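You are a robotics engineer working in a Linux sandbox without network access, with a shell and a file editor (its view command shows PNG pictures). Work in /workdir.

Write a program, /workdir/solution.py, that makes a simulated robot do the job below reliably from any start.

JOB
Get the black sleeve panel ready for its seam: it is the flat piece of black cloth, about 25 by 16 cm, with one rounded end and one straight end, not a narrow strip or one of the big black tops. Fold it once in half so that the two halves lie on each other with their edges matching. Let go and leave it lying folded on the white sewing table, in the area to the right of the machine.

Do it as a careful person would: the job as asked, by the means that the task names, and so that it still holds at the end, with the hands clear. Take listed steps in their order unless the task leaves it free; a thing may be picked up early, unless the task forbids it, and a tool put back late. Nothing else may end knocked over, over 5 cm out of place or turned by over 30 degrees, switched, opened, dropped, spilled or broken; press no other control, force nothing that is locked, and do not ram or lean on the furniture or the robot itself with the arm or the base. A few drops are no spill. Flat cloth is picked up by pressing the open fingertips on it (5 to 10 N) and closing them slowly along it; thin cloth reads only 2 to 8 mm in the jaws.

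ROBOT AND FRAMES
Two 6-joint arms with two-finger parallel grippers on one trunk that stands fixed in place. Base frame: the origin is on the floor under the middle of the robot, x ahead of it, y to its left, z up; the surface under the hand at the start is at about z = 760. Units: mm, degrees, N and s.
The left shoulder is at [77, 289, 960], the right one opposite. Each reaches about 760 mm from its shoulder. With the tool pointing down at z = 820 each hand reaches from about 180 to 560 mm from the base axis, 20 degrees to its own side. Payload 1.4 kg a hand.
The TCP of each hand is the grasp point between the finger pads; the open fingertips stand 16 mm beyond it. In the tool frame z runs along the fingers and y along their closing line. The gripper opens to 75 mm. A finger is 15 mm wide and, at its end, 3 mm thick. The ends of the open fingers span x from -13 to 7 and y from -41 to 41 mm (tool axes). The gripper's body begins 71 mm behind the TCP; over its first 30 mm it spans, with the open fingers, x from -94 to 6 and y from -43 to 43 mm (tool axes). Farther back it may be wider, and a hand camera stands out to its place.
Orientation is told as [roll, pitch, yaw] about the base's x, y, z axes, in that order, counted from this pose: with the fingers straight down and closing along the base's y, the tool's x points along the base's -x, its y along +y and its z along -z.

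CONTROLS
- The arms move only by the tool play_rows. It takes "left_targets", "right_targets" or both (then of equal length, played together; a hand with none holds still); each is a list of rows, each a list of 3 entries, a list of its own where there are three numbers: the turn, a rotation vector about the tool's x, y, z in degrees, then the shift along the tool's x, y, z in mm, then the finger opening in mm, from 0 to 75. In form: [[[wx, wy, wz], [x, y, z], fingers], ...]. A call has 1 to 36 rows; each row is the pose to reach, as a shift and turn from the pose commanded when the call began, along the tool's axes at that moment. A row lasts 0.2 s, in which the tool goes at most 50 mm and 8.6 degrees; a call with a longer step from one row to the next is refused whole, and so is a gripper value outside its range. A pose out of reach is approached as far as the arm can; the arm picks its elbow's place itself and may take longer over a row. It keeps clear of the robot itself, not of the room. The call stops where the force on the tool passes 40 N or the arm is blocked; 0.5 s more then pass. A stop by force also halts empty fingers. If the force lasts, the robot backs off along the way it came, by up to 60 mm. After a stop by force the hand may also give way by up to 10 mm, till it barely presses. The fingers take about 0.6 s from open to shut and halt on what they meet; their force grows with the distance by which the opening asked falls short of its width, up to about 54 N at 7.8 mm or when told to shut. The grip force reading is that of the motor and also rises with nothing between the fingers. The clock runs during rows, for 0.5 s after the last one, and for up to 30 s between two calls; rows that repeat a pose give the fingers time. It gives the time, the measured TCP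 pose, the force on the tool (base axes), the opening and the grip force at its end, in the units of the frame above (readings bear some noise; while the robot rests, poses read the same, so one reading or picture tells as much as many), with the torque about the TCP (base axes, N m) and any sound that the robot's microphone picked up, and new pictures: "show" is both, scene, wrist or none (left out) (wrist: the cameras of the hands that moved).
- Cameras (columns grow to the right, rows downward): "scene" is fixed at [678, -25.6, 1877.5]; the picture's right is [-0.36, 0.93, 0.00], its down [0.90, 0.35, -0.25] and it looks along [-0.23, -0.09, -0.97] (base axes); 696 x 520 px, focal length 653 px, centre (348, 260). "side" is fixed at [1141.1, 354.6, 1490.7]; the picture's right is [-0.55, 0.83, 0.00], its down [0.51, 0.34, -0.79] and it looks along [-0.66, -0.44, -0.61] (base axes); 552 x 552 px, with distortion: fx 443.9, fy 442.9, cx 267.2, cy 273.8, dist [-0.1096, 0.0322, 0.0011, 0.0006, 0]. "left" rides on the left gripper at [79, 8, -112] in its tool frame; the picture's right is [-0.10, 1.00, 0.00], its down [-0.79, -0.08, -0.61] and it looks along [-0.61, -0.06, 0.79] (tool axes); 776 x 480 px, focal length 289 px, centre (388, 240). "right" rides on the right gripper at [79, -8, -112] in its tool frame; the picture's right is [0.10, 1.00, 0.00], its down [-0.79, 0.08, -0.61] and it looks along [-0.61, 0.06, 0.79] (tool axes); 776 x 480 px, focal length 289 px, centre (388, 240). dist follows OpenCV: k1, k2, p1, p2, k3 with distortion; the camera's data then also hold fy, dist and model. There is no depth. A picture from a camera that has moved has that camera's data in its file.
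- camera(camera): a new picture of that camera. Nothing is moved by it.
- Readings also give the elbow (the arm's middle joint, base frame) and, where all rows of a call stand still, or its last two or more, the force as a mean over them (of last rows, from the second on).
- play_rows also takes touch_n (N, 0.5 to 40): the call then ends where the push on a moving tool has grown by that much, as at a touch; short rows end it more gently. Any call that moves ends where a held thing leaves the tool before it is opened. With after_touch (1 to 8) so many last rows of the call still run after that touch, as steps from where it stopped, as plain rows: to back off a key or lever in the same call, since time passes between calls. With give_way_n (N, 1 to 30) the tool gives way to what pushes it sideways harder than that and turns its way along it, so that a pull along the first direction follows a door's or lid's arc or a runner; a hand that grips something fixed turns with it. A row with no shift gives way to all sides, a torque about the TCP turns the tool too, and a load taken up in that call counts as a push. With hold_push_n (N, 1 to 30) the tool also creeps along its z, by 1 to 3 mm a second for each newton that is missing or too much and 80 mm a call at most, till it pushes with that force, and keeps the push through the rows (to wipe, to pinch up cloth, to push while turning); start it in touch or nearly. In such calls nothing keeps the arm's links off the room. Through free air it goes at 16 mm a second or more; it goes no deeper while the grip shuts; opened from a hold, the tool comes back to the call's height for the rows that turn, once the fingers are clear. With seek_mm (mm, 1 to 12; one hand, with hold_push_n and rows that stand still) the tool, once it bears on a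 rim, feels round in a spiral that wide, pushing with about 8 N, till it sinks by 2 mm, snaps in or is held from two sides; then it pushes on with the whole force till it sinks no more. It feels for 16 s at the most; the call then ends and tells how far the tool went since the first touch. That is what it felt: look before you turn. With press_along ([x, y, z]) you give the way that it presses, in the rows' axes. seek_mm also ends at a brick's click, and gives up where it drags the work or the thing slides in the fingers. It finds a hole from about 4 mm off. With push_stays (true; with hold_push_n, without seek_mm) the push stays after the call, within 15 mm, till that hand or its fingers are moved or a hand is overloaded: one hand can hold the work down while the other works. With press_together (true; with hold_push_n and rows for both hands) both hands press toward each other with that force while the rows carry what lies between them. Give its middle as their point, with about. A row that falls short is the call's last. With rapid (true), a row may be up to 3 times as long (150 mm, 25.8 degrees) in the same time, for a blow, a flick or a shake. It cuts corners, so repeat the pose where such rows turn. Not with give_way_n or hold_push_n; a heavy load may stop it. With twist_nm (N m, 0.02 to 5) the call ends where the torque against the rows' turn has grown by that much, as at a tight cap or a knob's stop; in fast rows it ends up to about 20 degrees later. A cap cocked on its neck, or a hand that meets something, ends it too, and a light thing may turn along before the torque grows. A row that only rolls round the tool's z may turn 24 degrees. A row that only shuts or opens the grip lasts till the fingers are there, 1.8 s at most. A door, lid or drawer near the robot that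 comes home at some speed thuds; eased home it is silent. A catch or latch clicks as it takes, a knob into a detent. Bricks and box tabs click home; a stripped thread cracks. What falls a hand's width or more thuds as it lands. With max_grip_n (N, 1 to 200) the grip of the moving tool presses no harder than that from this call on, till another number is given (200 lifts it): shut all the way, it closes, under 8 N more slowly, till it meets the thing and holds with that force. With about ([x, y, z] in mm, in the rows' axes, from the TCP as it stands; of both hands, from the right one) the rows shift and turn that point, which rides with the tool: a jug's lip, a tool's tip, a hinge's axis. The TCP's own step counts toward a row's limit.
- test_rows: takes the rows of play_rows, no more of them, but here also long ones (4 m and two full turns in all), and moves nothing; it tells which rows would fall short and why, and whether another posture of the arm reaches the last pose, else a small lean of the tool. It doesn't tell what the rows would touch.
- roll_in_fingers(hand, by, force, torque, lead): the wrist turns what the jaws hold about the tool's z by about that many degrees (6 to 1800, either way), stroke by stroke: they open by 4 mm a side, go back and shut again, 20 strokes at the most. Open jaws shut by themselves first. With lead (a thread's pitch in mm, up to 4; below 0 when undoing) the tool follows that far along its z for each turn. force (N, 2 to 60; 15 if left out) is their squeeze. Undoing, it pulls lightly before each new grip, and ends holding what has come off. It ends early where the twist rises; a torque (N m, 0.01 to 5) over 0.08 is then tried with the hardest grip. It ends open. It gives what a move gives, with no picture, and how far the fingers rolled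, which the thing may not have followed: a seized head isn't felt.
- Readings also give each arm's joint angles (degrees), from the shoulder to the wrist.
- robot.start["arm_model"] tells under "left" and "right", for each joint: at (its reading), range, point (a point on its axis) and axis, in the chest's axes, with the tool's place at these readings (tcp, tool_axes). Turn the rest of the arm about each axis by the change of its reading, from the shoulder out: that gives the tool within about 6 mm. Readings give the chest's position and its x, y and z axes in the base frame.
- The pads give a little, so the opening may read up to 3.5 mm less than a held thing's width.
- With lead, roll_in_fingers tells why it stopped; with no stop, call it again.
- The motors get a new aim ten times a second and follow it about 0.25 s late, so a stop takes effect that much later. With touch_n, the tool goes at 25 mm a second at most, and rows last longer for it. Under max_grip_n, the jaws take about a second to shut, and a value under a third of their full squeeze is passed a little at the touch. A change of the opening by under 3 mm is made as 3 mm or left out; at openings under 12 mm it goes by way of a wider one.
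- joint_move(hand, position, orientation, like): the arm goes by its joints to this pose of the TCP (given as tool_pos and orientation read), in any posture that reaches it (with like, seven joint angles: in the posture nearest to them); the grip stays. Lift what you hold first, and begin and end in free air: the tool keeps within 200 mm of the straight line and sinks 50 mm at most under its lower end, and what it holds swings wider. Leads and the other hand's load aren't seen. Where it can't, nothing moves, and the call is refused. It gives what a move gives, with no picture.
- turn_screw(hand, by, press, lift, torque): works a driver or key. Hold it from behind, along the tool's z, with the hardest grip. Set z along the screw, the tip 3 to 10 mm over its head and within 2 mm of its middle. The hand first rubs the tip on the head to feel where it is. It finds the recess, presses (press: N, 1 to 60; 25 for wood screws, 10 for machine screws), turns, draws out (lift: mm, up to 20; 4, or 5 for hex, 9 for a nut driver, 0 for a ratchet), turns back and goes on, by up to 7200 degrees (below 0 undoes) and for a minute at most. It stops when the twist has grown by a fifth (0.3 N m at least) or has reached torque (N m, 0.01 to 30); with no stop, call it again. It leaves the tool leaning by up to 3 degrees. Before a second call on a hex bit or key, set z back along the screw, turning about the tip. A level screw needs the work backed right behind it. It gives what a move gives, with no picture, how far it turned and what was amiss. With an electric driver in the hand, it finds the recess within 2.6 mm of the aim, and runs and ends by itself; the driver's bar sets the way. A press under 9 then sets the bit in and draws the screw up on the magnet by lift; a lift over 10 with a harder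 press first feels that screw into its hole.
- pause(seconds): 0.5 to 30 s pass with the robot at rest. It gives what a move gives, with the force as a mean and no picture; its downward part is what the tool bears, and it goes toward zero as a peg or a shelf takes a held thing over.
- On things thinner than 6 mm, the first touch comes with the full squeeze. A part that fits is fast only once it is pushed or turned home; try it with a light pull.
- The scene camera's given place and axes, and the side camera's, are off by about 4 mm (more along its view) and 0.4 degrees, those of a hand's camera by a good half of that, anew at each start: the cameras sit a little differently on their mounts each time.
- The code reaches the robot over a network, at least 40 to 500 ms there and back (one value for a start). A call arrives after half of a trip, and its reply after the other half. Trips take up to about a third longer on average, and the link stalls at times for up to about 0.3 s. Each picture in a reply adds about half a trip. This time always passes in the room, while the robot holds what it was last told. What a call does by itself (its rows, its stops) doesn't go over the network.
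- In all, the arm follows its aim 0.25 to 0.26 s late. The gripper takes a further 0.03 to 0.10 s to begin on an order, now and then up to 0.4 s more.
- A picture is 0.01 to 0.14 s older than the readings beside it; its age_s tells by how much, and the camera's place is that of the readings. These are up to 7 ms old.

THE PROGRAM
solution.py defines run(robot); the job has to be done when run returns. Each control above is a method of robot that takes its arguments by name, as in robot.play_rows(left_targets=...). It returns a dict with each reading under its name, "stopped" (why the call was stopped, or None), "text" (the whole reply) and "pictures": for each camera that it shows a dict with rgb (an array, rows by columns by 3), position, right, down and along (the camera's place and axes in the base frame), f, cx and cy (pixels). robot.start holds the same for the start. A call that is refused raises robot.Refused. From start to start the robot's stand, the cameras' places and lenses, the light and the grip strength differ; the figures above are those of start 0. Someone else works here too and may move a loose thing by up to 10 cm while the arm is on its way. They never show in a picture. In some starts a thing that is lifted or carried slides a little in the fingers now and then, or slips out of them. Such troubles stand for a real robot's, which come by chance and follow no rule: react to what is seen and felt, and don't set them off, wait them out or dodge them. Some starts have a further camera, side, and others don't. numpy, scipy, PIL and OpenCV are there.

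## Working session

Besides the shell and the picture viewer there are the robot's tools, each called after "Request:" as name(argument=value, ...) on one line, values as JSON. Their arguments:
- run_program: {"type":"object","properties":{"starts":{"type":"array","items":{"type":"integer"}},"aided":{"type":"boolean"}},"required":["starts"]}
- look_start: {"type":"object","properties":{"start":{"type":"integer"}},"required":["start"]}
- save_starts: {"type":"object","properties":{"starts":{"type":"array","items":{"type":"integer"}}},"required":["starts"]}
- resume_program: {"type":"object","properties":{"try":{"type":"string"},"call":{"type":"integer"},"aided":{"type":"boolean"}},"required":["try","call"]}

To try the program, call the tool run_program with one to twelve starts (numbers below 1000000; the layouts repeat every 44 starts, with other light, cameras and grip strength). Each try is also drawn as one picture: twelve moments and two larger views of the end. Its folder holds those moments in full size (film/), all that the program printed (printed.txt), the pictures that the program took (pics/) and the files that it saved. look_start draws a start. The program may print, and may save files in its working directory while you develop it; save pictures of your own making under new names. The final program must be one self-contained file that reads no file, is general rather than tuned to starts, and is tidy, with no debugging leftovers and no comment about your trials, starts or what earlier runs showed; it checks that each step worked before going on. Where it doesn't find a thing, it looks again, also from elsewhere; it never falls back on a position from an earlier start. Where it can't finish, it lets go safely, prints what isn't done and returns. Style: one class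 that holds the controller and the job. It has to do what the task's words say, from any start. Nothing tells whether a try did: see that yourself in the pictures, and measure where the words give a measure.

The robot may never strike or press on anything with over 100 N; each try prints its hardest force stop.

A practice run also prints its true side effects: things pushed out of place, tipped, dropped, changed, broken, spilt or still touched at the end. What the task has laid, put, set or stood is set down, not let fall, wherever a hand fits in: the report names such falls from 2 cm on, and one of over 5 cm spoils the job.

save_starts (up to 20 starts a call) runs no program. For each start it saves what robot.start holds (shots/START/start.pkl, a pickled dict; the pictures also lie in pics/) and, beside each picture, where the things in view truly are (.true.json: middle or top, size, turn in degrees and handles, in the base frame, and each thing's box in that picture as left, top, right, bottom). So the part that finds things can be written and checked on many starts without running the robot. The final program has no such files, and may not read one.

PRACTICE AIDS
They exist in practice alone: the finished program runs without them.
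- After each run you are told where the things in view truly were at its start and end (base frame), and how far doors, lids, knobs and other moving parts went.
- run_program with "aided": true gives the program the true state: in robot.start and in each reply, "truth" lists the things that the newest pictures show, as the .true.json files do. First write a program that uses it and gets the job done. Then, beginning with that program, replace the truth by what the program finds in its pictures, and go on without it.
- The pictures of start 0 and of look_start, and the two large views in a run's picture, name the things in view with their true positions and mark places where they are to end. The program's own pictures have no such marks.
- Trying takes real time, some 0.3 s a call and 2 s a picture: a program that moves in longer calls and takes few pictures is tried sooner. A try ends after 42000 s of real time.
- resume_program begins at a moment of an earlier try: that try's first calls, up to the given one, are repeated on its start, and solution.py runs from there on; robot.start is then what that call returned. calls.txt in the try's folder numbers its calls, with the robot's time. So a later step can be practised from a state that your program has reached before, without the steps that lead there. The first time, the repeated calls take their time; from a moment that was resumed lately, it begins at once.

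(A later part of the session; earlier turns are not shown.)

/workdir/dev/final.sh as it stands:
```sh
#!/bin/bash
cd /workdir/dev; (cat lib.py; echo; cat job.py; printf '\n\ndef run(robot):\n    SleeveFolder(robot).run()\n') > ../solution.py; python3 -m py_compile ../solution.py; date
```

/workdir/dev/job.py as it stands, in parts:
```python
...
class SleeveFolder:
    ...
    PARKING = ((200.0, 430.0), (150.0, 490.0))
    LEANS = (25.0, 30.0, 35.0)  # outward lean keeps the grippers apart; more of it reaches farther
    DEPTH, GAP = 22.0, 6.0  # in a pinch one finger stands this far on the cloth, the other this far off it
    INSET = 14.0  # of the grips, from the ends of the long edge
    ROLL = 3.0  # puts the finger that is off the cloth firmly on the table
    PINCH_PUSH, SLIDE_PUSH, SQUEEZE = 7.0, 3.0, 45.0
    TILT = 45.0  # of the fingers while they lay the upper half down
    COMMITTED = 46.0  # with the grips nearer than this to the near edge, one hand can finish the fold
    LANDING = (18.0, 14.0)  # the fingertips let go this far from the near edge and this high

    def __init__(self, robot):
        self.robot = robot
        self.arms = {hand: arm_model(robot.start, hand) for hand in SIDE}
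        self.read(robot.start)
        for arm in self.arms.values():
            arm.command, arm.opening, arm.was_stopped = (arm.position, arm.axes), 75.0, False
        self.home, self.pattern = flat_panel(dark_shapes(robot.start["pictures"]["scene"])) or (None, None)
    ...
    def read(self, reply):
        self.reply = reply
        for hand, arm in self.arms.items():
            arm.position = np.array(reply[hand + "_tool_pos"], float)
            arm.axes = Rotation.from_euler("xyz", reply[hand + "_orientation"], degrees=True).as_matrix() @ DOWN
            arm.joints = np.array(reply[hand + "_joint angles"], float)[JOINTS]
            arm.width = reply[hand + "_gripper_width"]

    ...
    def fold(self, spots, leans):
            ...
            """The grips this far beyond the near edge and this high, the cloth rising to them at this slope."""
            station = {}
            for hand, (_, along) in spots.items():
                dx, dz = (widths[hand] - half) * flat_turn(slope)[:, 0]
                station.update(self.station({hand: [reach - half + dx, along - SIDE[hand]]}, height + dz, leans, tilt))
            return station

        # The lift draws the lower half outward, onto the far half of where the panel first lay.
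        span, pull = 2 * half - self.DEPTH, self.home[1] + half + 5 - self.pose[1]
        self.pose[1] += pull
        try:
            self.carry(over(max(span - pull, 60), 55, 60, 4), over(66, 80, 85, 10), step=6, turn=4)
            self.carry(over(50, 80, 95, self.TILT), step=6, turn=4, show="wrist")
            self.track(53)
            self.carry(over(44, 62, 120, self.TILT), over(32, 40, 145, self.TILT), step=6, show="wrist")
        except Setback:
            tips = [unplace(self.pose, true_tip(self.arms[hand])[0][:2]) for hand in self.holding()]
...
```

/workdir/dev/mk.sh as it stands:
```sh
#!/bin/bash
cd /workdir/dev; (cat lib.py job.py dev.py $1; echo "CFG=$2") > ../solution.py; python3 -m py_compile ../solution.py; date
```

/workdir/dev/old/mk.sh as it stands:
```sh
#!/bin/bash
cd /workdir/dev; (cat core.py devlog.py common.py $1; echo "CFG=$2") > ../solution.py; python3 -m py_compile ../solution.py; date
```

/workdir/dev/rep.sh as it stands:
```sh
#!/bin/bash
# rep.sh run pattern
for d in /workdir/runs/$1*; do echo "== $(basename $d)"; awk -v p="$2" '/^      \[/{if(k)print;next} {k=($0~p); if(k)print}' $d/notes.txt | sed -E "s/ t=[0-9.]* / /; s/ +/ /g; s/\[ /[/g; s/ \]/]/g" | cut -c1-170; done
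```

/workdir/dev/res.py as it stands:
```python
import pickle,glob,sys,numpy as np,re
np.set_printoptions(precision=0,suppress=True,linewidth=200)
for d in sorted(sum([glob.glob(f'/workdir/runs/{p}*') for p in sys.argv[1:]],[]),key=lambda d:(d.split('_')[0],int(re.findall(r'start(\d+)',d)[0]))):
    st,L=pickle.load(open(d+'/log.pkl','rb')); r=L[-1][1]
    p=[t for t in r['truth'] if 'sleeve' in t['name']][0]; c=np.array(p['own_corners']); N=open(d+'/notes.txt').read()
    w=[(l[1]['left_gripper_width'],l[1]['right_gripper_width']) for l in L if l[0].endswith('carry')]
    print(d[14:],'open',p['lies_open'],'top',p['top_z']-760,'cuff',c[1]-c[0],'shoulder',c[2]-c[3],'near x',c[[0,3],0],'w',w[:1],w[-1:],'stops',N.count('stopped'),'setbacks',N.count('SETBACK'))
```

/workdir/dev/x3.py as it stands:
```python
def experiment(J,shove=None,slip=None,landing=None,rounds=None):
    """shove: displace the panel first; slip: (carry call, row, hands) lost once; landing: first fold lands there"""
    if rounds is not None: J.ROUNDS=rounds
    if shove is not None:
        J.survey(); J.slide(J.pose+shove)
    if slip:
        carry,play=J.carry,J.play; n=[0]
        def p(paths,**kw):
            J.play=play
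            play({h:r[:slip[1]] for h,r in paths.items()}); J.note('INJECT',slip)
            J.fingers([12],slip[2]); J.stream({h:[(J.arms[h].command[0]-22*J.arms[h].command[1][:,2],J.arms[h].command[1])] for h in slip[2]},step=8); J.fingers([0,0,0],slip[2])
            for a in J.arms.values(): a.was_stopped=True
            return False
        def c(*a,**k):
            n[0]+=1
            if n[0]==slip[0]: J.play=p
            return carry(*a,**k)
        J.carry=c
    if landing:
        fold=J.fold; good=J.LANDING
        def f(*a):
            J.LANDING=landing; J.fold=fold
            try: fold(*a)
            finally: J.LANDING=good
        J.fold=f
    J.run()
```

Request:
run_program(starts=[13,57,51], aided=true)

```text
start 13: the program ran to its end; ended at 88 s after 60 calls; force stops 0; side effects: none; picture: runs/018_start13/film.png
truly, at the start (base frame, mm): cut sleeve panel middle [480.0, -20.0, 761.0], its own corners [[414.0, -132.0, 761.0], [545.0, -131.0, 761.0], [559.0, 43.0, 761.0], [406.0, 50.0, 761.0]], 100% lying open; sewing table wing top [620.0, -20.0, 760.0], turned -90.0 degrees; feather trim middle [488.0, 280.0, 761.0], its own corners [[470.0, 409.0, 761.0], [470.0, 151.0, 761.0], [500.0, 149.0, 761.0], [500.0, 411.0, 761.0]], 100% lying open; iron heat dial middle [625.0, -420.0, 848.0], turned to 0.0 degrees (shut 0.0, open 270.0); feather trim middle [558.0, 275.0, 761.0], its own corners [[545.0, 401.0, 761.0], [550.0, 148.0, 761.0], [580.0, 152.0, 761.0], [575.0, 399.0, 761.0]], 100% lying open; iron cord middle [671.0, -326.0, 769.0]; iron middle [610.0, -420.0, 845.0], turned 0.0 degrees; silicone iron rest middle [610.0, -420.0, 764.0], turned -90.0 degrees; handwheel middle [565.0, 458.0, 910.0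], turned to 0.0 degrees (shut 0.0, open 360.0)
truly, at the end (base frame, mm): cut sleeve panel middle [508.0, -24.0, 763.0], its own corners [[479.0, -133.0, 761.0], [489.0, -129.0, 769.0], [479.0, 37.0, 770.0], [479.0, 48.0, 761.0]], 54% lying open; sewing table wing top [620.0, -20.0, 760.0], turned -90.0 degrees; handwheel middle [565.0, 458.0, 910.0], turned to 0.0 degrees (shut 0.0, open 360.0); feather trim middle [488.0, 280.0, 761.0], its own corners [[470.0, 409.0, 761.0], [470.0, 151.0, 761.0], [500.0, 149.0, 761.0], [500.0, 411.0, 761.0]], 100% lying open; bobbin winder latch middle [570.0, 570.0, 993.0], turned to 0.0 degrees (shut 0.0, open 26.0); winder spindle middle [565.0, 600.0, 985.0], turned to 0.0 degrees (shut 0.0, open 360.0); feather trim middle [558.0, 275.0, 761.0], its own corners [[545.0, 401.0, 761.0], [550.0, 148.0, 761.0], [580.0, 152.0, 761.0], [575.0, 399.0, 761.0]], 100% lying open; iron heat dial middle [625.0, -420.0, 848.0], turned to 0.0 degrees (shut 0.0, open 270.0)
truly, parts that move: iron heat dial turns from 0 (shut) to 270 (open) degrees: 0 at the start, 0 to 0 on the way, 0 at the end; handwheel turns from 0 (shut) to 360 (open) degrees: 0 at the start, 0 to 0 on the way, 0 at the end; reverse lever turns from 0 (shut) to 24 (open) degrees: -0 at the start, -0 to -0 on the way, -0 at the end; stitch length dial turns from -90 (shut) to 90 (open) degrees: 0 at the start, 0 to 0 on the way, 0 at the end; bobbin winder latch turns from 0 (shut) to 26 (open) degrees: 0 at the start, 0 to 0 on the way, 0 at the end; winder spindle turns from 0 (shut) to 360 (open) degrees: 0 at the start, 0 to 0 on the way, 0 at the end; side table isolator turns from 0 (shut) to 90 (open) degrees: 90 at the start, 90 to 90 on the way, 90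 at the end
The sleeve panel lies folded in half on the table.

start 57: the program ran to its end; ended at 121 s after 61 calls; force stops 0; side effects: none; picture: runs/018_start57/film.png
truly, at the start (base frame, mm): cut sleeve panel middle [480.0, -20.0, 761.0], its own corners [[414.0, -132.0, 761.0], [545.0, -131.0, 761.0], [559.0, 43.0, 761.0], [406.0, 50.0, 761.0]], 100% lying open; sewing table wing top [620.0, -20.0, 760.0], turned -90.0 degrees; feather trim middle [488.0, 280.0, 761.0], its own corners [[470.0, 409.0, 761.0], [470.0, 151.0, 761.0], [500.0, 149.0, 761.0], [500.0, 411.0, 761.0]], 100% lying open; feather trim middle [558.0, 275.0, 761.0], its own corners [[545.0, 401.0, 761.0], [550.0, 148.0, 761.0], [580.0, 152.0, 761.0], [575.0, 399.0, 761.0]], 100% lying open; lint brush middle [680.0, 207.0, 765.0], turned -82.0 degrees; handwheel middle [565.0, 458.0, 910.0], turned to 0.0 degrees (shut 0.0, open 360.0); iron heat dial middle [625.0, -420.0, 848.0], turned to 0.0 degrees (shut 0.0, open 270.0); empty bobbin middle [644.0, 380.0, 768.0], turned -90.0 degrees; bobbin middle [674.0, 346.0, 768.0], turned -90.0 degrees; iron middle [610.0, -420.0, 845.0], turned 0.0 degrees; iron cord middle [671.0, -326.0, 769.0]; silicone iron rest middle [610.0, -420.0, 764.0], turned -90.0 degrees; bobbin tray middle [660.0, 380.0, 767.0], turned -90.0 degrees; empty bobbin middle [644.0, 414.0, 768.0], turned -90.0 degrees; bobbin middle [677.0, 410.0, 768.0], turned -90.0 degrees
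truly, at the end (base frame, mm): cut sleeve panel middle [506.0, -19.0, 763.0], its own corners [[478.0, -130.0, 761.0], [482.0, -126.0, 770.0], [476.0, 42.0, 768.0], [472.0, 52.0, 761.0]], 51% lying open; sewing table wing top [620.0, -20.0, 760.0], turned -90.0 degrees; handwheel middle [565.0, 458.0, 910.0], turned to 0.0 degrees (shut 0.0, open 360.0); feather trim middle [488.0, 280.0, 761.0], its own corners [[470.0, 409.0, 761.0], [470.0, 151.0, 761.0], [500.0, 149.0, 761.0], [500.0, 411.0, 761.0]], 100% lying open; feather trim middle [558.0, 275.0, 761.0], its own corners [[545.0, 401.0, 761.0], [550.0, 148.0, 761.0], [580.0, 152.0, 761.0], [575.0, 399.0, 761.0]], 100% lying open; iron heat dial middle [625.0, -420.0, 848.0], turned to 0.0 degrees (shut 0.0, open 270.0)
truly, parts that move: handwheel turns from 0 (shut) to 360 (open) degrees: 0 at the start, 0 to 0 on the way, 0 at the end; iron heat dial turns from 0 (shut) to 270 (open) degrees: 0 at the start, 0 to 0 on the way, 0 at the end; side table isolator turns from 0 (shut) to 90 (open) degrees: 90 at the start, 90 to 90 on the way, 90 at the end
The sleeve panel lies folded in half on the table.

start 51: the program ran to its end; ended at 64 s after 36 calls; force stops 0; side effects: none; picture: runs/018_start51/film.png
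truly, at the start (base frame, mm): cut sleeve panel middle [480.0, -20.0, 761.0], its own corners [[414.0, -132.0, 761.0], [545.0, -131.0, 761.0], [559.0, 43.0, 761.0], [406.0, 50.0, 761.0]], 100% lying open; sewing table wing top [620.0, -20.0, 760.0], turned -90.0 degrees; feather trim middle [488.0, 280.0, 761.0], its own corners [[470.0, 409.0, 761.0], [470.0, 151.0, 761.0], [500.0, 149.0, 761.0], [500.0, 411.0, 761.0]], 100% lying open; feather trim middle [558.0, 275.0, 761.0], its own corners [[545.0, 401.0, 761.0], [550.0, 148.0, 761.0], [580.0, 152.0, 761.0], [575.0, 399.0, 761.0]], 100% lying open; handwheel middle [565.0, 458.0, 910.0], turned to 0.0 degrees (shut 0.0, open 360.0); lint brush middle [680.0, 207.0, 765.0], turned -82.0 degrees
truly, at the end (base frame, mm): cut sleeve panel middle [502.0, -25.0, 763.0], its own corners [[473.0, -136.0, 761.0], [481.0, -132.0, 769.0], [471.0, 37.0, 768.0], [469.0, 46.0, 761.0]], 54% lying open; sewing table wing top [620.0, -20.0, 760.0], turned -90.0 degrees; power switch middle [501.0, 542.0, 936.0], turned to 14.0 degrees (shut -14.0, open 14.0); reverse lever middle [481.0, 550.0, 816.0], turned to -0.0 degrees (shut 0.0, open 24.0); needle lamp button middle [502.0, 576.0, 936.0], slid to -0.0 (shut 0.0, open 3.0); stitch length dial middle [503.0, 570.0, 858.0], turned to 0.0 degrees (shut -90.0, open 90.0); sew button middle [502.0, 605.0, 936.0], slid to -0.0 (shut 0.0, open 3.0); handwheel middle [565.0, 458.0, 910.0], turned to 0.0 degrees (shut 0.0, open 360.0); feather trim middle [488.0, 280.0, 761.0], its own corners [[470.0, 409.0, 761.0], [470.0, 151.0, 761.0], [500.0, 149.0, 761.0], [500.0, 411.0, 761.0]], 100% lying open; bobbin winder latch middle [570.0, 570.0, 993.0], turned to 0.0 degrees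 (shut 0.0, open 26.0); winder spindle middle [565.0, 600.0, 985.0], turned to 0.0 degrees (shut 0.0, open 360.0); feather trim middle [558.0, 275.0, 761.0], its own corners [[545.0, 401.0, 761.0], [550.0, 148.0, 761.0], [580.0, 152.0, 761.0], [575.0, 399.0, 761.0]], 100% lying open; iron heat dial middle [625.0, -420.0, 848.0], turned to 0.0 degrees (shut 0.0, open 270.0)
truly, parts that move: handwheel turns from 0 (shut) to 360 (open) degrees: 0 at the start, 0 to 0 on the way, 0 at the end; power switch turns from -14 (shut) to 14 (open) degrees: 14 at the start, 14 to 14 on the way, 14 at the end; reverse lever turns from 0 (shut) to 24 (open) degrees: -0 at the start, -0 to -0 on the way, -0 at the end; needle lamp button slides from 0 (shut) to 3 (open) mm: -0 at the start, -0 to -0 on the way, -0 at the end; stitch length dial turns from -90 (shut) to 90 (open) degrees: 0 at the start, 0 to 0 on the way, 0 at the end; sew button slides from 0 (shut) to 3 (open) mm: -0 at the start, -0 to -0 on the way, -0 at the end; bobbin winder latch turns from 0 (shut) to 26 (open) degrees: 0 at the start, 0 to 0 on the way, 0 at the end; winder spindle turns from 0 (shut) to 360 (open) degrees: 0 at the start, 0 to 0 on the way, 0 at the end
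The sleeve panel lies folded in half on the table.
```

```bash
cd /workdir/dev && ./rep.sh 018_start[15][37] '^  (SURVEY|rest|track)|SETBACK|cal False' | cut -c1-120; python3 res.py 017 018
```

```text
== 018_start13
 SURVEY flat [0. 483.4 -13.3] area 1.0 lying 1.0
 rest 1.1 [0. 0.1 0.1] [0. 0. 0.1] elbow 67.8 75.0
 rest 1.1 [-0.1 -0.1 0.] [0. 0.1 0.] elbow 121.8 132.1
SETBACK the far edge proves to be out of reach
 SURVEY flat [0. 483.3 -13.3] area 1.0 lying 1.0
 rest 1.0 [0.1 -0.1 0.1] [0. 0.1 0.1] elbow 84.7 101.0
 rest 1.1 [0.1 0. 0.] [0.1 0. 0.] elbow 77.1 94.4
 SURVEY flat [-0.4 458.8 -12.] area 0.997 lying 1.0
 rest 1.1 [0. -0.1 0.1] [0.1 0. 0.] elbow 73.2 87.4
 rest 1.1 [-0.1 0. -0.1] [0. 0.1 -0.1] elbow 125.4 138.2
 rest 1.0 [0. 0. 0.1] [0. 0. 0.1] elbow 52.7 75.6
 rest 1.1 [0. 0.1 -0.1] [0.1 0. 0.] elbow 36.8 68.0
 track None [0.1 554.7 -16.5] share 0.88 rms 0.98
 track None [-2. 552. -18.5] share 0.94 rms 1.51
 SURVEY folded [-2. 552. -18.5] area 0.464 lying 1.0
== 018_start57
 SURVEY flat [0.1 483.6 -15.9] area 1.0 lying 1.0
 rest 1.5 [0. -0.1 0.2] [0. 0.1 0.1] elbow 67.4 75.5
 rest 1.5 [-0.1 -0.1 -0.1] [-0.1 0. -0.2] elbow 121.7 132.4
SETBACK the far edge proves to be out of reach
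 SURVEY flat [0.1 483.6 -15.9] area 1.0 lying 1.0
 rest 3.0 [0.1 -0.2 0.1] [0.4 0.2 0.8] elbow 84.0 101.0
 rest 1.5 [0. 0. 0.] [0.1 0. 0.1] elbow 76.4 95.2
 SURVEY flat [1.4 459.6 -12.9] area 0.998 lying 1.0
 rest 3.0 [1.1 -0.6 0.1] [0.1 0.2 0.1] elbow 74.5 86.4
 rest 1.5 [-0.1 0. -0.1] [-0.1 0. -0.1] elbow 125.3 137.0
 rest 1.5 [0. -0.1 0.] [0.1 -0.1 0.1] elbow 54.9 73.7
 rest 1.5 [0. 0.1 0.] [0.1 0. 0.1] elbow 42.3 65.6
 track None [0.7 550.2 -15.2] share 0.91 rms 0.71
 track None [-0.6 548.6 -14.8] share 0.99 rms 0.47
 SURVEY folded [-0.6 548.6 -14.8] area 0.481 lying 1.0
017_start7 open 0.53 top 12.0 cuff [9. 3. 8.] shoulder [ 1. -8.  8.] near x [475. 471.] w [(1.6, 1.6)] [(1.6, 1.6)] stops 0 setbacks 0
017_start10 open 0.55 top 12.0 cuff [7. 5. 8.] shoulder [ 3. -8.  8.] near x [473. 467.] w [(1.6, 1.6)] [(1.6, 1.6)] stops 0 setbacks 0
017_start13 open 0.54 top 12.0 cuff [4. 6. 7.] shoulder [ 2. -7.  9.] near x [481. 479.] w [(1.6, 1.6)] [(1.6, 1.6)] stops 0 setbacks 0
017_start31 open 0.54 top 12.0 cuff [7. 5. 9.] shoulder [ 2. -8.  7.] near x [481. 467.] w [(1.8, 1.8)] [(1.8, 1.8)] stops 0 setbacks 0
018_start13 open 0.54 top 13.0 cuff [10.  4.  8.] shoulder [  0. -11.   9.] near x [479. 479.] w [(1.6, 1.6)] [(1.6, 1.6)] stops 0 setbacks 1
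018_start51 open 0.54 top 12.0 cuff [8. 4. 8.] shoulder [ 2. -9.  7.] near x [473. 469.] w [(1.8, 1.8)] [(1.8, 1.8)] stops 0 setbacks 0
018_start57 open 0.51 top 12.0 cuff [4. 4. 9.] shoulder [  4. -10.   7.] near x [478. 472.] w [(1.7, 1.7)] [(1.7, 1.7)] stops 0 setbacks 1
```

```bash
cd /workdir/dev && python3 res.py 010 011 012 013 014 2>/dev/null | cut -c1-150; ./mk.sh x3.py "{'*':{'LANDING':(12.0,14.0)}}"
```

```text
010_start19 open 0.53 top 14.0 cuff [12.  5.  3.] shoulder [ -6. -10.   8.] near x [458. 475.] w [(1.6, 1.0)] [(1.6, 1.0)] stops 0 setbacks 0
010_start20 open 0.52 top 17.0 cuff [4. 9. 7.] shoulder [-11. -19.   9.] near x [425. 435.] w [(1.7, 1.0)] [(1.7, 1.0)] stops 0 setbacks 0
010_start21 open 0.54 top 12.0 cuff [9. 8. 4.] shoulder [ -3. -11.   8.] near x [421. 423.] w [(0.9, 1.2)] [(0.9, 1.2)] stops 0 setbacks 0
010_start22 open 0.54 top 12.0 cuff [15.  4.  8.] shoulder [ 6. -9.  8.] near x [478. 467.] w [(1.6, 1.6)] [(1.6, 1.6)] stops 0 setbacks 0
010_start23 open 0.56 top 12.0 cuff [18.  3.  9.] shoulder [  6. -10.   7.] near x [424. 417.] w [(1.5, 1.5)] [(1.5, 1.7)] stops 0 setbacks 0
010_start24 open 0.56 top 12.0 cuff [11.  5.  8.] shoulder [ 7. -8.  7.] near x [423. 416.] w [(1.8, 1.6)] [(1.6, 1.6)] stops 0 setbacks 0
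010_start25 open 0.54 top 16.0 cuff [ 5.  3. 13.] shoulder [ -4. -12.  10.] near x [471. 478.] w [(1.9, 1.9)] [(1.9, 1.9)] stops 0 setbacks 0
010_start26 open 0.54 top 13.0 cuff [ 3.  6. 12.] shoulder [ 4. -9.  8.] near x [431. 410.] w [(0.9, 1.9)] [(0.9, 1.6)] stops 0 setbacks 0
010_start27 open 0.54 top 19.0 cuff [13. 10. 18.] shoulder [  8. -10.   8.] near x [424. 408.] w [(1.4, 1.8)] [(1.4, 1.8)] stops 0 setbacks 0
011_start0 open 0.54 top 12.0 cuff [8. 3. 8.] shoulder [ 2. -8.  8.] near x [424. 423.] w [(1.7, 1.8)] [(1.7, 1.7)] stops 0 setbacks 0
011_start28 open 0.99 top 11.0 cuff [115.  19.   0.] shoulder [134.  14.   1.] near x [516. 479.] w [(1.9, 1.7)] [(1.7, 1.9)] stops 1 setbacks 11
011_start29 open 0.62 top 19.0 cuff [117.  -7.  -1.] shoulder [61. 74. -3.] near x [330. 418.] w [(1.7, 1.8)] [(11.7, 1.6)] stops 0 setbacks 8
011_start30 open 0.56 top 12.0 cuff [10.  4.  8.] shoulder [ 1. -9.  8.] near x [423. 418.] w [(1.8, 1.8)] [(1.8, 1.8)] stops 0 setbacks 0
012_start28 open 0.54 top 13.0 cuff [10.  4. 10.] shoulder [ 2. -8.  7.] near x [471. 473.] w [(1.7, 1.7)] [(1.7, 1.9)] stops 0 setbacks 1
012_start29 open 0.59 top 13.0 cuff [31.  0.  8.] shoulder [ 14. -16.  11.] near x [439. 440.] w [(1.7, 1.8)] [(1.7, 1.8)] stops 0 setbacks 0
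012_start30 open 0.55 top 14.0 cuff [14.  1.  9.] shoulder [ -1. -12.  12.] near x [415. 421.] w [(1.8, 1.8)] [(1.6, 1.6)] stops 0 setbacks 1
012_start31 open 0.54 top 34.0 cuff [45. 35. 33.] shoulder [  7. -14.   8.] near x [524. 468.] w [(1.8, 1.8)] [(0.0, 0.0)] stops 1 setbacks 2
013_start29 open 0.64 top 17.0 cuff [51. -4.  9.] shoulder [ 22. -16.   9.] near x [399. 402.] w [(1.7, 1.8)] [(1.6, 1.8)] stops 0 setbacks 0
013_start30 open 0.52 top 13.0 cuff [8. 3. 8.] shoulder [ 0. -9.  9.] near x [529. 524.] w [(1.8, 1.8)] [(1.6, 1.6)] stops 0 setbacks 0
014_start32 open 0.61 top 19.0 cuff [21.  4.  9.] shoulder [29. -8.  8.] near x [386. 421.] w [(1.6, 1.6)] [(1.6, 1.6)] stops 0 setbacks 0
014_start33 open 0.54 top 19.0 cuff [ 9. 16.  8.] shoulder [  0. -22.  11.] near x [435. 422.] w [(1.6, 1.6)] [(1.6, 1.6)] stops 0 setbacks 0
014_start35 open 0.55 top 13.0 cuff [16.  2.  8.] shoulder [  7. -10.   8.] near x [406. 424.] w [(1.7, 1.9)] [(1.7, 1.9)] stops 0 setbacks 0
014_start36 open 0.55 top 12.0 cuff [9. 7. 9.] shoulder [  6. -11.  10.] near x [433. 406.] w [(1.7, 1.7)] [(1.7, 1.7)] stops 0 setbacks 0
014_start38 open 1.0 top 10.0 cuff [121.  20.   1.] shoulder [143.   4.   0.] near x [447. 422.] w [(1.9, 1.5)] [(1.5, 1.5)] stops 0 setbacks 1
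014_start39 open 0.88 top 21.0 cuff [42. 59.  4.] shoulder [145. -22.   0.] near x [430. 433.] w [(1.7, 1.7)] [(1.7, 1.7)] stops 0 setbacks 1
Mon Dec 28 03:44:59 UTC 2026
```

Request:
run_program(starts=[51,32,30,39], aided=true)

```text
start 51: the program ran to its end; ended at 63 s after 35 calls; force stops 0; side effects: none; picture: runs/019_start51/film.png
truly, at the start (base frame, mm): cut sleeve panel middle [480.0, -20.0, 761.0], its own corners [[414.0, -132.0, 761.0], [545.0, -131.0, 761.0], [559.0, 43.0, 761.0], [406.0, 50.0, 761.0]], 100% lying open; sewing table wing top [620.0, -20.0, 760.0], turned -90.0 degrees; feather trim middle [488.0, 280.0, 761.0], its own corners [[470.0, 409.0, 761.0], [470.0, 151.0, 761.0], [500.0, 149.0, 761.0], [500.0, 411.0, 761.0]], 100% lying open; feather trim middle [558.0, 275.0, 761.0], its own corners [[545.0, 401.0, 761.0], [550.0, 148.0, 761.0], [580.0, 152.0, 761.0], [575.0, 399.0, 761.0]], 100% lying open; handwheel middle [565.0, 458.0, 910.0], turned to 0.0 degrees (shut 0.0, open 360.0); lint brush middle [680.0, 207.0, 765.0], turned -82.0 degrees
truly, at the end (base frame, mm): cut sleeve panel middle [496.0, -27.0, 763.0], its own corners [[468.0, -137.0, 761.0], [471.0, -134.0, 769.0], [465.0, 36.0, 768.0], [468.0, 45.0, 761.0]], 52% lying open; sewing table wing top [620.0, -20.0, 760.0], turned -90.0 degrees; power switch middle [501.0, 542.0, 936.0], turned to 14.0 degrees (shut -14.0, open 14.0); reverse lever middle [481.0, 550.0, 816.0], turned to -0.0 degrees (shut 0.0, open 24.0); needle lamp button middle [502.0, 576.0, 936.0], slid to -0.0 (shut 0.0, open 3.0); stitch length dial middle [503.0, 570.0, 858.0], turned to 0.0 degrees (shut -90.0, open 90.0); sew button middle [502.0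, 605.0, 936.0], slid to -0.0 (shut 0.0, open 3.0); handwheel middle [565.0, 458.0, 910.0], turned to 0.0 degrees (shut 0.0, open 360.0); feather trim middle [488.0, 280.0, 761.0], its own corners [[470.0, 409.0, 761.0], [470.0, 151.0, 761.0], [500.0, 149.0, 761.0], [500.0, 411.0, 761.0]], 100% lying open; bobbin winder latch middle [570.0, 570.0, 993.0], turned to 0.0 degrees (shut 0.0, open 26.0); winder spindle middle [565.0, 600.0, 985.0], turned to 0.0 degrees (shut 0.0, open 360.0); feather trim middle [558.0, 275.0, 761.0], its own corners [[545.0, 401.0, 761.0], [550.0, 148.0, 761.0], [580.0, 152.0, 761.0], [575.0, 399.0, 761.0]], 100% lying open; iron heat dial middle [625.0, -420.0, 848.0], turned to 0.0 degrees (shut 0.0, open 270.0)
truly, parts that move: handwheel turns from 0 (shut) to 360 (open) degrees: 0 at the start, 0 to 0 on the way, 0 at the end; power switch turns from -14 (shut) to 14 (open) degrees: 14 at the start, 14 to 14 on the way, 14 at the end; reverse lever turns from 0 (shut) to 24 (open) degrees: -0 at the start, -0 to -0 on the way, -0 at the end; needle lamp button slides from 0 (shut) to 3 (open) mm: -0 at the start, -0 to -0 on the way, -0 at the end; stitch length dial turns from -90 (shut) to 90 (open) degrees: 0 at the start, 0 to 0 on the way, 0 at the end; sew button slides from 0 (shut) to 3 (open) mm: -0 at the start, -0 to -0 on the way, -0 at the end; bobbin winder latch turns from 0 (shut) to 26 (open) degrees: 0 at the start, 0 to 0 on the way, 0 at the end; winder spindle turns from 0 (shut) to 360 (open) degrees: 0 at the start, 0 to 0 on the way, 0 at the end
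The sleeve panel lies folded in half on the table.

start 32: the program ran to its end; ended at 61 s after 34 calls; force stops 0; side effects: none; picture: runs/019_start32/film.png
truly, at the start (base frame, mm): cut sleeve panel middle [430.0, -20.0, 761.0], its own corners [[364.0, -132.0, 761.0], [495.0, -131.0, 761.0], [509.0, 43.0, 761.0], [356.0, 50.0, 761.0]], 100% lying open; sewing table wing top [570.0, -20.0, 760.0], turned -90.0 degrees; feather trim middle [438.0, 280.0, 761.0], its own corners [[420.0, 409.0, 761.0], [420.0, 151.0, 761.0], [450.0, 149.0, 761.0], [450.0, 411.0, 761.0]], 100% lying open; iron cord middle [621.0, -326.0, 769.0]; iron heat dial middle [575.0, -420.0, 848.0], turned to 0.0 degrees (shut 0.0, open 270.0); iron middle [560.0, -420.0, 845.0], turned 0.0 degrees; silicone iron rest middle [560.0, -420.0, 764.0], turned -90.0 degrees; feather trim middle [508.0, 275.0, 761.0], its own corners [[495.0, 401.0, 761.0], [500.0, 148.0, 761.0], [530.0, 152.0, 761.0], [525.0, 399.0, 761.0]], 100% lying open; lint brush middle [630.0, 207.0, 765.0], turned -82.0 degrees; handwheel middle [515.0, 458.0, 910.0], turned to 0.0 degrees (shut 0.0, open 360.0); mug middle [795.0, -180.0, 807.0], turned 110.0 degrees; thread cone middle [790.0, -75.0, 817.0], turned -90.0 degrees; iron plug middle [788.0, -350.0, 810.0], turned -90.0 degrees; empty bobbin middle [594.0, 380.0, 768.0], turned -90.0 degrees; bobbin middle [624.0, 346.0, 768.0], turned -90.0 degrees
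truly, at the end (base frame, mm): cut sleeve panel middle [452.0, -23.0, 763.0], its own corners [[422.0, -133.0, 761.0], [427.0, -130.0, 769.0], [422.0, 40.0, 768.0], [423.0, 49.0, 761.0]], 52% lying open; sewing table wing top [570.0, -20.0, 760.0], turned -90.0 degrees; handwheel middle [515.0, 458.0, 910.0], turned to 0.0 degrees (shut 0.0, open 360.0); feather trim middle [438.0, 280.0, 761.0], its own corners [[420.0, 409.0, 761.0], [420.0, 151.0, 761.0], [450.0, 149.0, 761.0], [450.0, 411.0, 761.0]], 100% lying open; bobbin winder latch middle [520.0, 570.0, 993.0], turned to 0.0 degrees (shut 0.0, open 26.0); iron heat dial middle [575.0, -420.0, 848.0], turned to 0.0 degrees (shut 0.0, open 270.0); feather trim middle [508.0, 275.0, 761.0], its own corners [[495.0, 401.0, 761.0], [500.0, 148.0, 761.0], [530.0, 152.0, 761.0], [525.0, 399.0, 761.0]], 100% lying open; iron middle [560.0, -420.0, 845.0], turned 0.0 degrees; silicone iron rest middle [560.0, -420.0, 764.0], turned -90.0 degrees; empty bobbin middle [594.0, 414.0, 768.0], turned -90.0 degrees; empty bobbin middle [594.0, 380.0, 768.0], turned -90.0 degrees; bobbin tray middle [610.0, 380.0, 767.0], turned -90.0 degrees
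truly, parts that move: iron heat dial turns from 0 (shut) to 270 (open) degrees: 0 at the start, 0 to 0 on the way, 0 at the end; handwheel turns from 0 (shut) to 360 (open) degrees: 0 at the start, 0 to 0 on the way, 0 at the end; bobbin winder latch turns from 0 (shut) to 26 (open) degrees: 0 at the start, 0 to 0 on the way, 0 at the end; side table isolator turns from 0 (shut) to 90 (open) degrees: 90 at the start, 90 to 90 on the way, 90 at the end
The sleeve panel lies folded in half on the table.

start 30: the program ran to its end; ended at 56 s after 33 calls; force stops 0; side effects: none; picture: runs/019_start30/film.png
truly, at the start (base frame, mm): cut sleeve panel middle [430.0, -70.0, 761.0], its own corners [[364.0, -182.0, 761.0], [495.0, -181.0, 761.0], [509.0, -7.0, 761.0], [356.0, 0.0, 761.0]], 100% lying open; sewing table wing top [570.0, -70.0, 760.0], turned -90.0 degrees; feather trim middle [438.0, 230.0, 761.0], its own corners [[420.0, 359.0, 761.0], [420.0, 101.0, 761.0], [450.0, 99.0, 761.0], [450.0, 361.0, 761.0]], 100% lying open; feather trim middle [508.0, 225.0, 761.0], its own corners [[495.0, 351.0, 761.0], [500.0, 98.0, 761.0], [530.0, 102.0, 761.0], [525.0, 349.0, 761.0]], 100% lying open; handwheel middle [515.0, 408.0, 910.0], turned to 0.0 degrees (shut 0.0, open 360.0); power switch middle [451.0, 492.0, 936.0], turned to 14.0 degrees (shut -14.0, open 14.0)
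truly, at the end (base frame, mm): cut sleeve panel middle [445.0, -73.0, 763.0], its own corners [[416.0, -183.0, 761.0], [422.0, -180.0, 769.0], [415.0, -11.0, 769.0], [417.0, -1.0, 761.0]], 52% lying open; sewing table wing top [570.0, -70.0, 760.0], turned -90.0 degrees; handwheel middle [515.0, 408.0, 910.0], turned to 0.0 degrees (shut 0.0, open 360.0); feather trim middle [438.0, 230.0, 761.0], its own corners [[420.0, 359.0, 761.0], [420.0, 101.0, 761.0], [450.0, 99.0, 761.0], [450.0, 361.0, 761.0]], 100% lying open; iron heat dial middle [575.0, -470.0, 848.0], turned to 0.0 degrees (shut 0.0, open 270.0); iron middle [560.0, -470.0, 845.0], turned 0.0 degrees; silicone iron rest middle [560.0, -470.0, 764.0], turned -90.0 degrees; feather trim middle [508.0, 225.0, 761.0], its own corners [[495.0, 351.0, 761.0], [500.0, 98.0, 761.0], [530.0, 102.0, 761.0], [525.0, 349.0, 761.0]], 100% lying open; empty bobbin middle [594.0, 364.0, 768.0], turned -90.0 degrees; empty bobbin middle [594.0, 330.0, 768.0], turned -90.0 degrees
truly, parts that move: handwheel turns from 0 (shut) to 360 (open) degrees: 0 at the start, 0 to 0 on the way, 0 at the end; power switch turns from -14 (shut) to 14 (open) degrees: 14 at the start, 14 to 14 on the way, 14 at the end; reverse lever turns from 0 (shut) to 24 (open) degrees: -0 at the start, -0 to -0 on the way, -0 at the end; stitch length dial turns from -90 (shut) to 90 (open) degrees: 0 at the start, 0 to 0 on the way, 0 at the end; bobbin winder latch turns from 0 (shut) to 26 (open) degrees: 0 at the start, 0 to 0 on the way, 0 at the end; iron heat dial turns from 0 (shut) to 270 (open) degrees: 0 at the start, 0 to 0 on the way, 0 at the end; side table isolator turns from 0 (shut) to 90 (open) degrees: 90 at the start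, 90 to 90 on the way, 90 at the end
The sleeve panel lies folded in half on the table.

start 39: the program ran to its end; ended at 50 s after 33 calls; force stops 0; side effects: none; picture: runs/019_start39/film.png
truly, at the start (base frame, mm): cut sleeve panel middle [430.0, -20.0, 761.0], its own corners [[364.0, -132.0, 761.0], [495.0, -131.0, 761.0], [509.0, 43.0, 761.0], [356.0, 50.0, 761.0]], 100% lying open; sewing table wing top [570.0, -20.0, 760.0], turned -90.0 degrees; feather trim middle [438.0, 280.0, 761.0], its own corners [[420.0, 409.0, 761.0], [420.0, 151.0, 761.0], [450.0, 149.0, 761.0], [450.0, 411.0, 761.0]], 100% lying open; feather trim middle [508.0, 275.0, 761.0], its own corners [[495.0, 401.0, 761.0], [500.0, 148.0, 761.0], [530.0, 152.0, 761.0], [525.0, 399.0, 761.0]], 100% lying open; iron heat dial middle [575.0, -420.0, 848.0], turned to 0.0 degrees (shut 0.0, open 270.0); iron cord middle [621.0, -326.0, 769.0]; iron middle [560.0, -420.0, 845.0], turned 0.0 degrees; silicone iron rest middle [560.0, -420.0, 764.0], turned -90.0 degrees
truly, at the end (base frame, mm): cut sleeve panel middle [452.0, -26.0, 763.0], its own corners [[423.0, -137.0, 761.0], [426.0, -131.0, 767.0], [420.0, 35.0, 770.0], [421.0, 45.0, 761.0]], 53% lying open; sewing table wing top [570.0, -20.0, 760.0], turned -90.0 degrees; handwheel middle [515.0, 458.0, 910.0], turned to 0.0 degrees (shut 0.0, open 360.0); feather trim middle [438.0, 280.0, 761.0], its own corners [[420.0, 409.0, 761.0], [420.0, 151.0, 761.0], [450.0, 149.0, 761.0], [450.0, 411.0, 761.0]], 100% lying open; iron heat dial middle [575.0, -420.0, 848.0], turned to 0.0 degrees (shut 0.0, open 270.0); feather trim middle [508.0, 275.0, 761.0], its own corners [[495.0, 401.0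, 761.0], [500.0, 148.0, 761.0], [530.0, 152.0, 761.0], [525.0, 399.0, 761.0]], 100% lying open; iron middle [560.0, -420.0, 845.0], turned 0.0 degrees; silicone iron rest middle [560.0, -420.0, 764.0], turned -90.0 degrees; empty bobbin middle [594.0, 414.0, 768.0], turned -90.0 degrees; empty bobbin middle [594.0, 380.0, 768.0], turned -90.0 degrees
truly, parts that move: iron heat dial turns from 0 (shut) to 270 (open) degrees: 0 at the start, 0 to 0 on the way, 0 at the end; reverse lever turns from 0 (shut) to 24 (open) degrees: -0 at the start, -0 to -0 on the way, -0 at the end; stitch length dial turns from -90 (shut) to 90 (open) degrees: 0 at the start, 0 to 0 on the way, 0 at the end; handwheel turns from 0 (shut) to 360 (open) degrees: 0 at the start, 0 to 0 on the way, 0 at the end; side table isolator turns from 0 (shut) to 90 (open) degrees: 90 at the start, 90 to 90 on the way, 90 at the end
The sleeve panel lies folded in half on the table.
```

```bash
cd /workdir/dev && python3 - <<'E'
s=open('job.py').read()
s=s.replace("LANDING = (18.0, 14.0)","LANDING = (13.0, 14.0)")
s=s.replace("self.home[1] + half + 5 - self.pose[1]","self.home[1] + half + 8 - self.pose[1]")
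open('job.py','w').write(s)
E
mkdir -p old/v5 && cp lib.py job.py dev.py old/v5/; ./final.sh; python3 -m pyflakes ../solution.py 2>&1 | head; awk 'length>120' ../solution.py; wc ../solution.py; grep -n "truth\|open(\|pickle" ../solution.py; tail -30 ../solution.py
```

```text
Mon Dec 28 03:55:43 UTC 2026
python3.13: No module named pyflakes
  789  4729 38813 ../solution.py
        """Take the step that is due for a panel in this state."""
        turn, outward, aside = self.pose - np.r_[0, self.home[1:]]
        if abs(turn) > 50:
            raise Setback("the panel lies turned too far for both hands")
        if state == "untidy":
            return self.open_out()
        spots = self.far_grips()
        leans = self.choose_leans(spots, [self.pose])
        if leans and abs(turn) < 12 and -70 < outward < 60 and abs(aside) < 25:
            return self.fold(spots, leans)
        self.slide(self.work_pose())

    def run(self):
        trouble = "the halves do not lie on each other"
        for rounds_left in range(self.ROUNDS, -1, -1):
            try:
                state = self.survey()
                if state == "folded":
                    print("The sleeve panel lies folded in half on the table.")
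                    return
                if rounds_left:
                    self.advance(state)
            except (Setback, self.robot.Refused) as setback:
                trouble = str(setback)
                self.let_go()
        print(f"Not done: the sleeve panel is not folded in half ({trouble}).")


def run(robot):
    SleeveFolder(robot).run()
```

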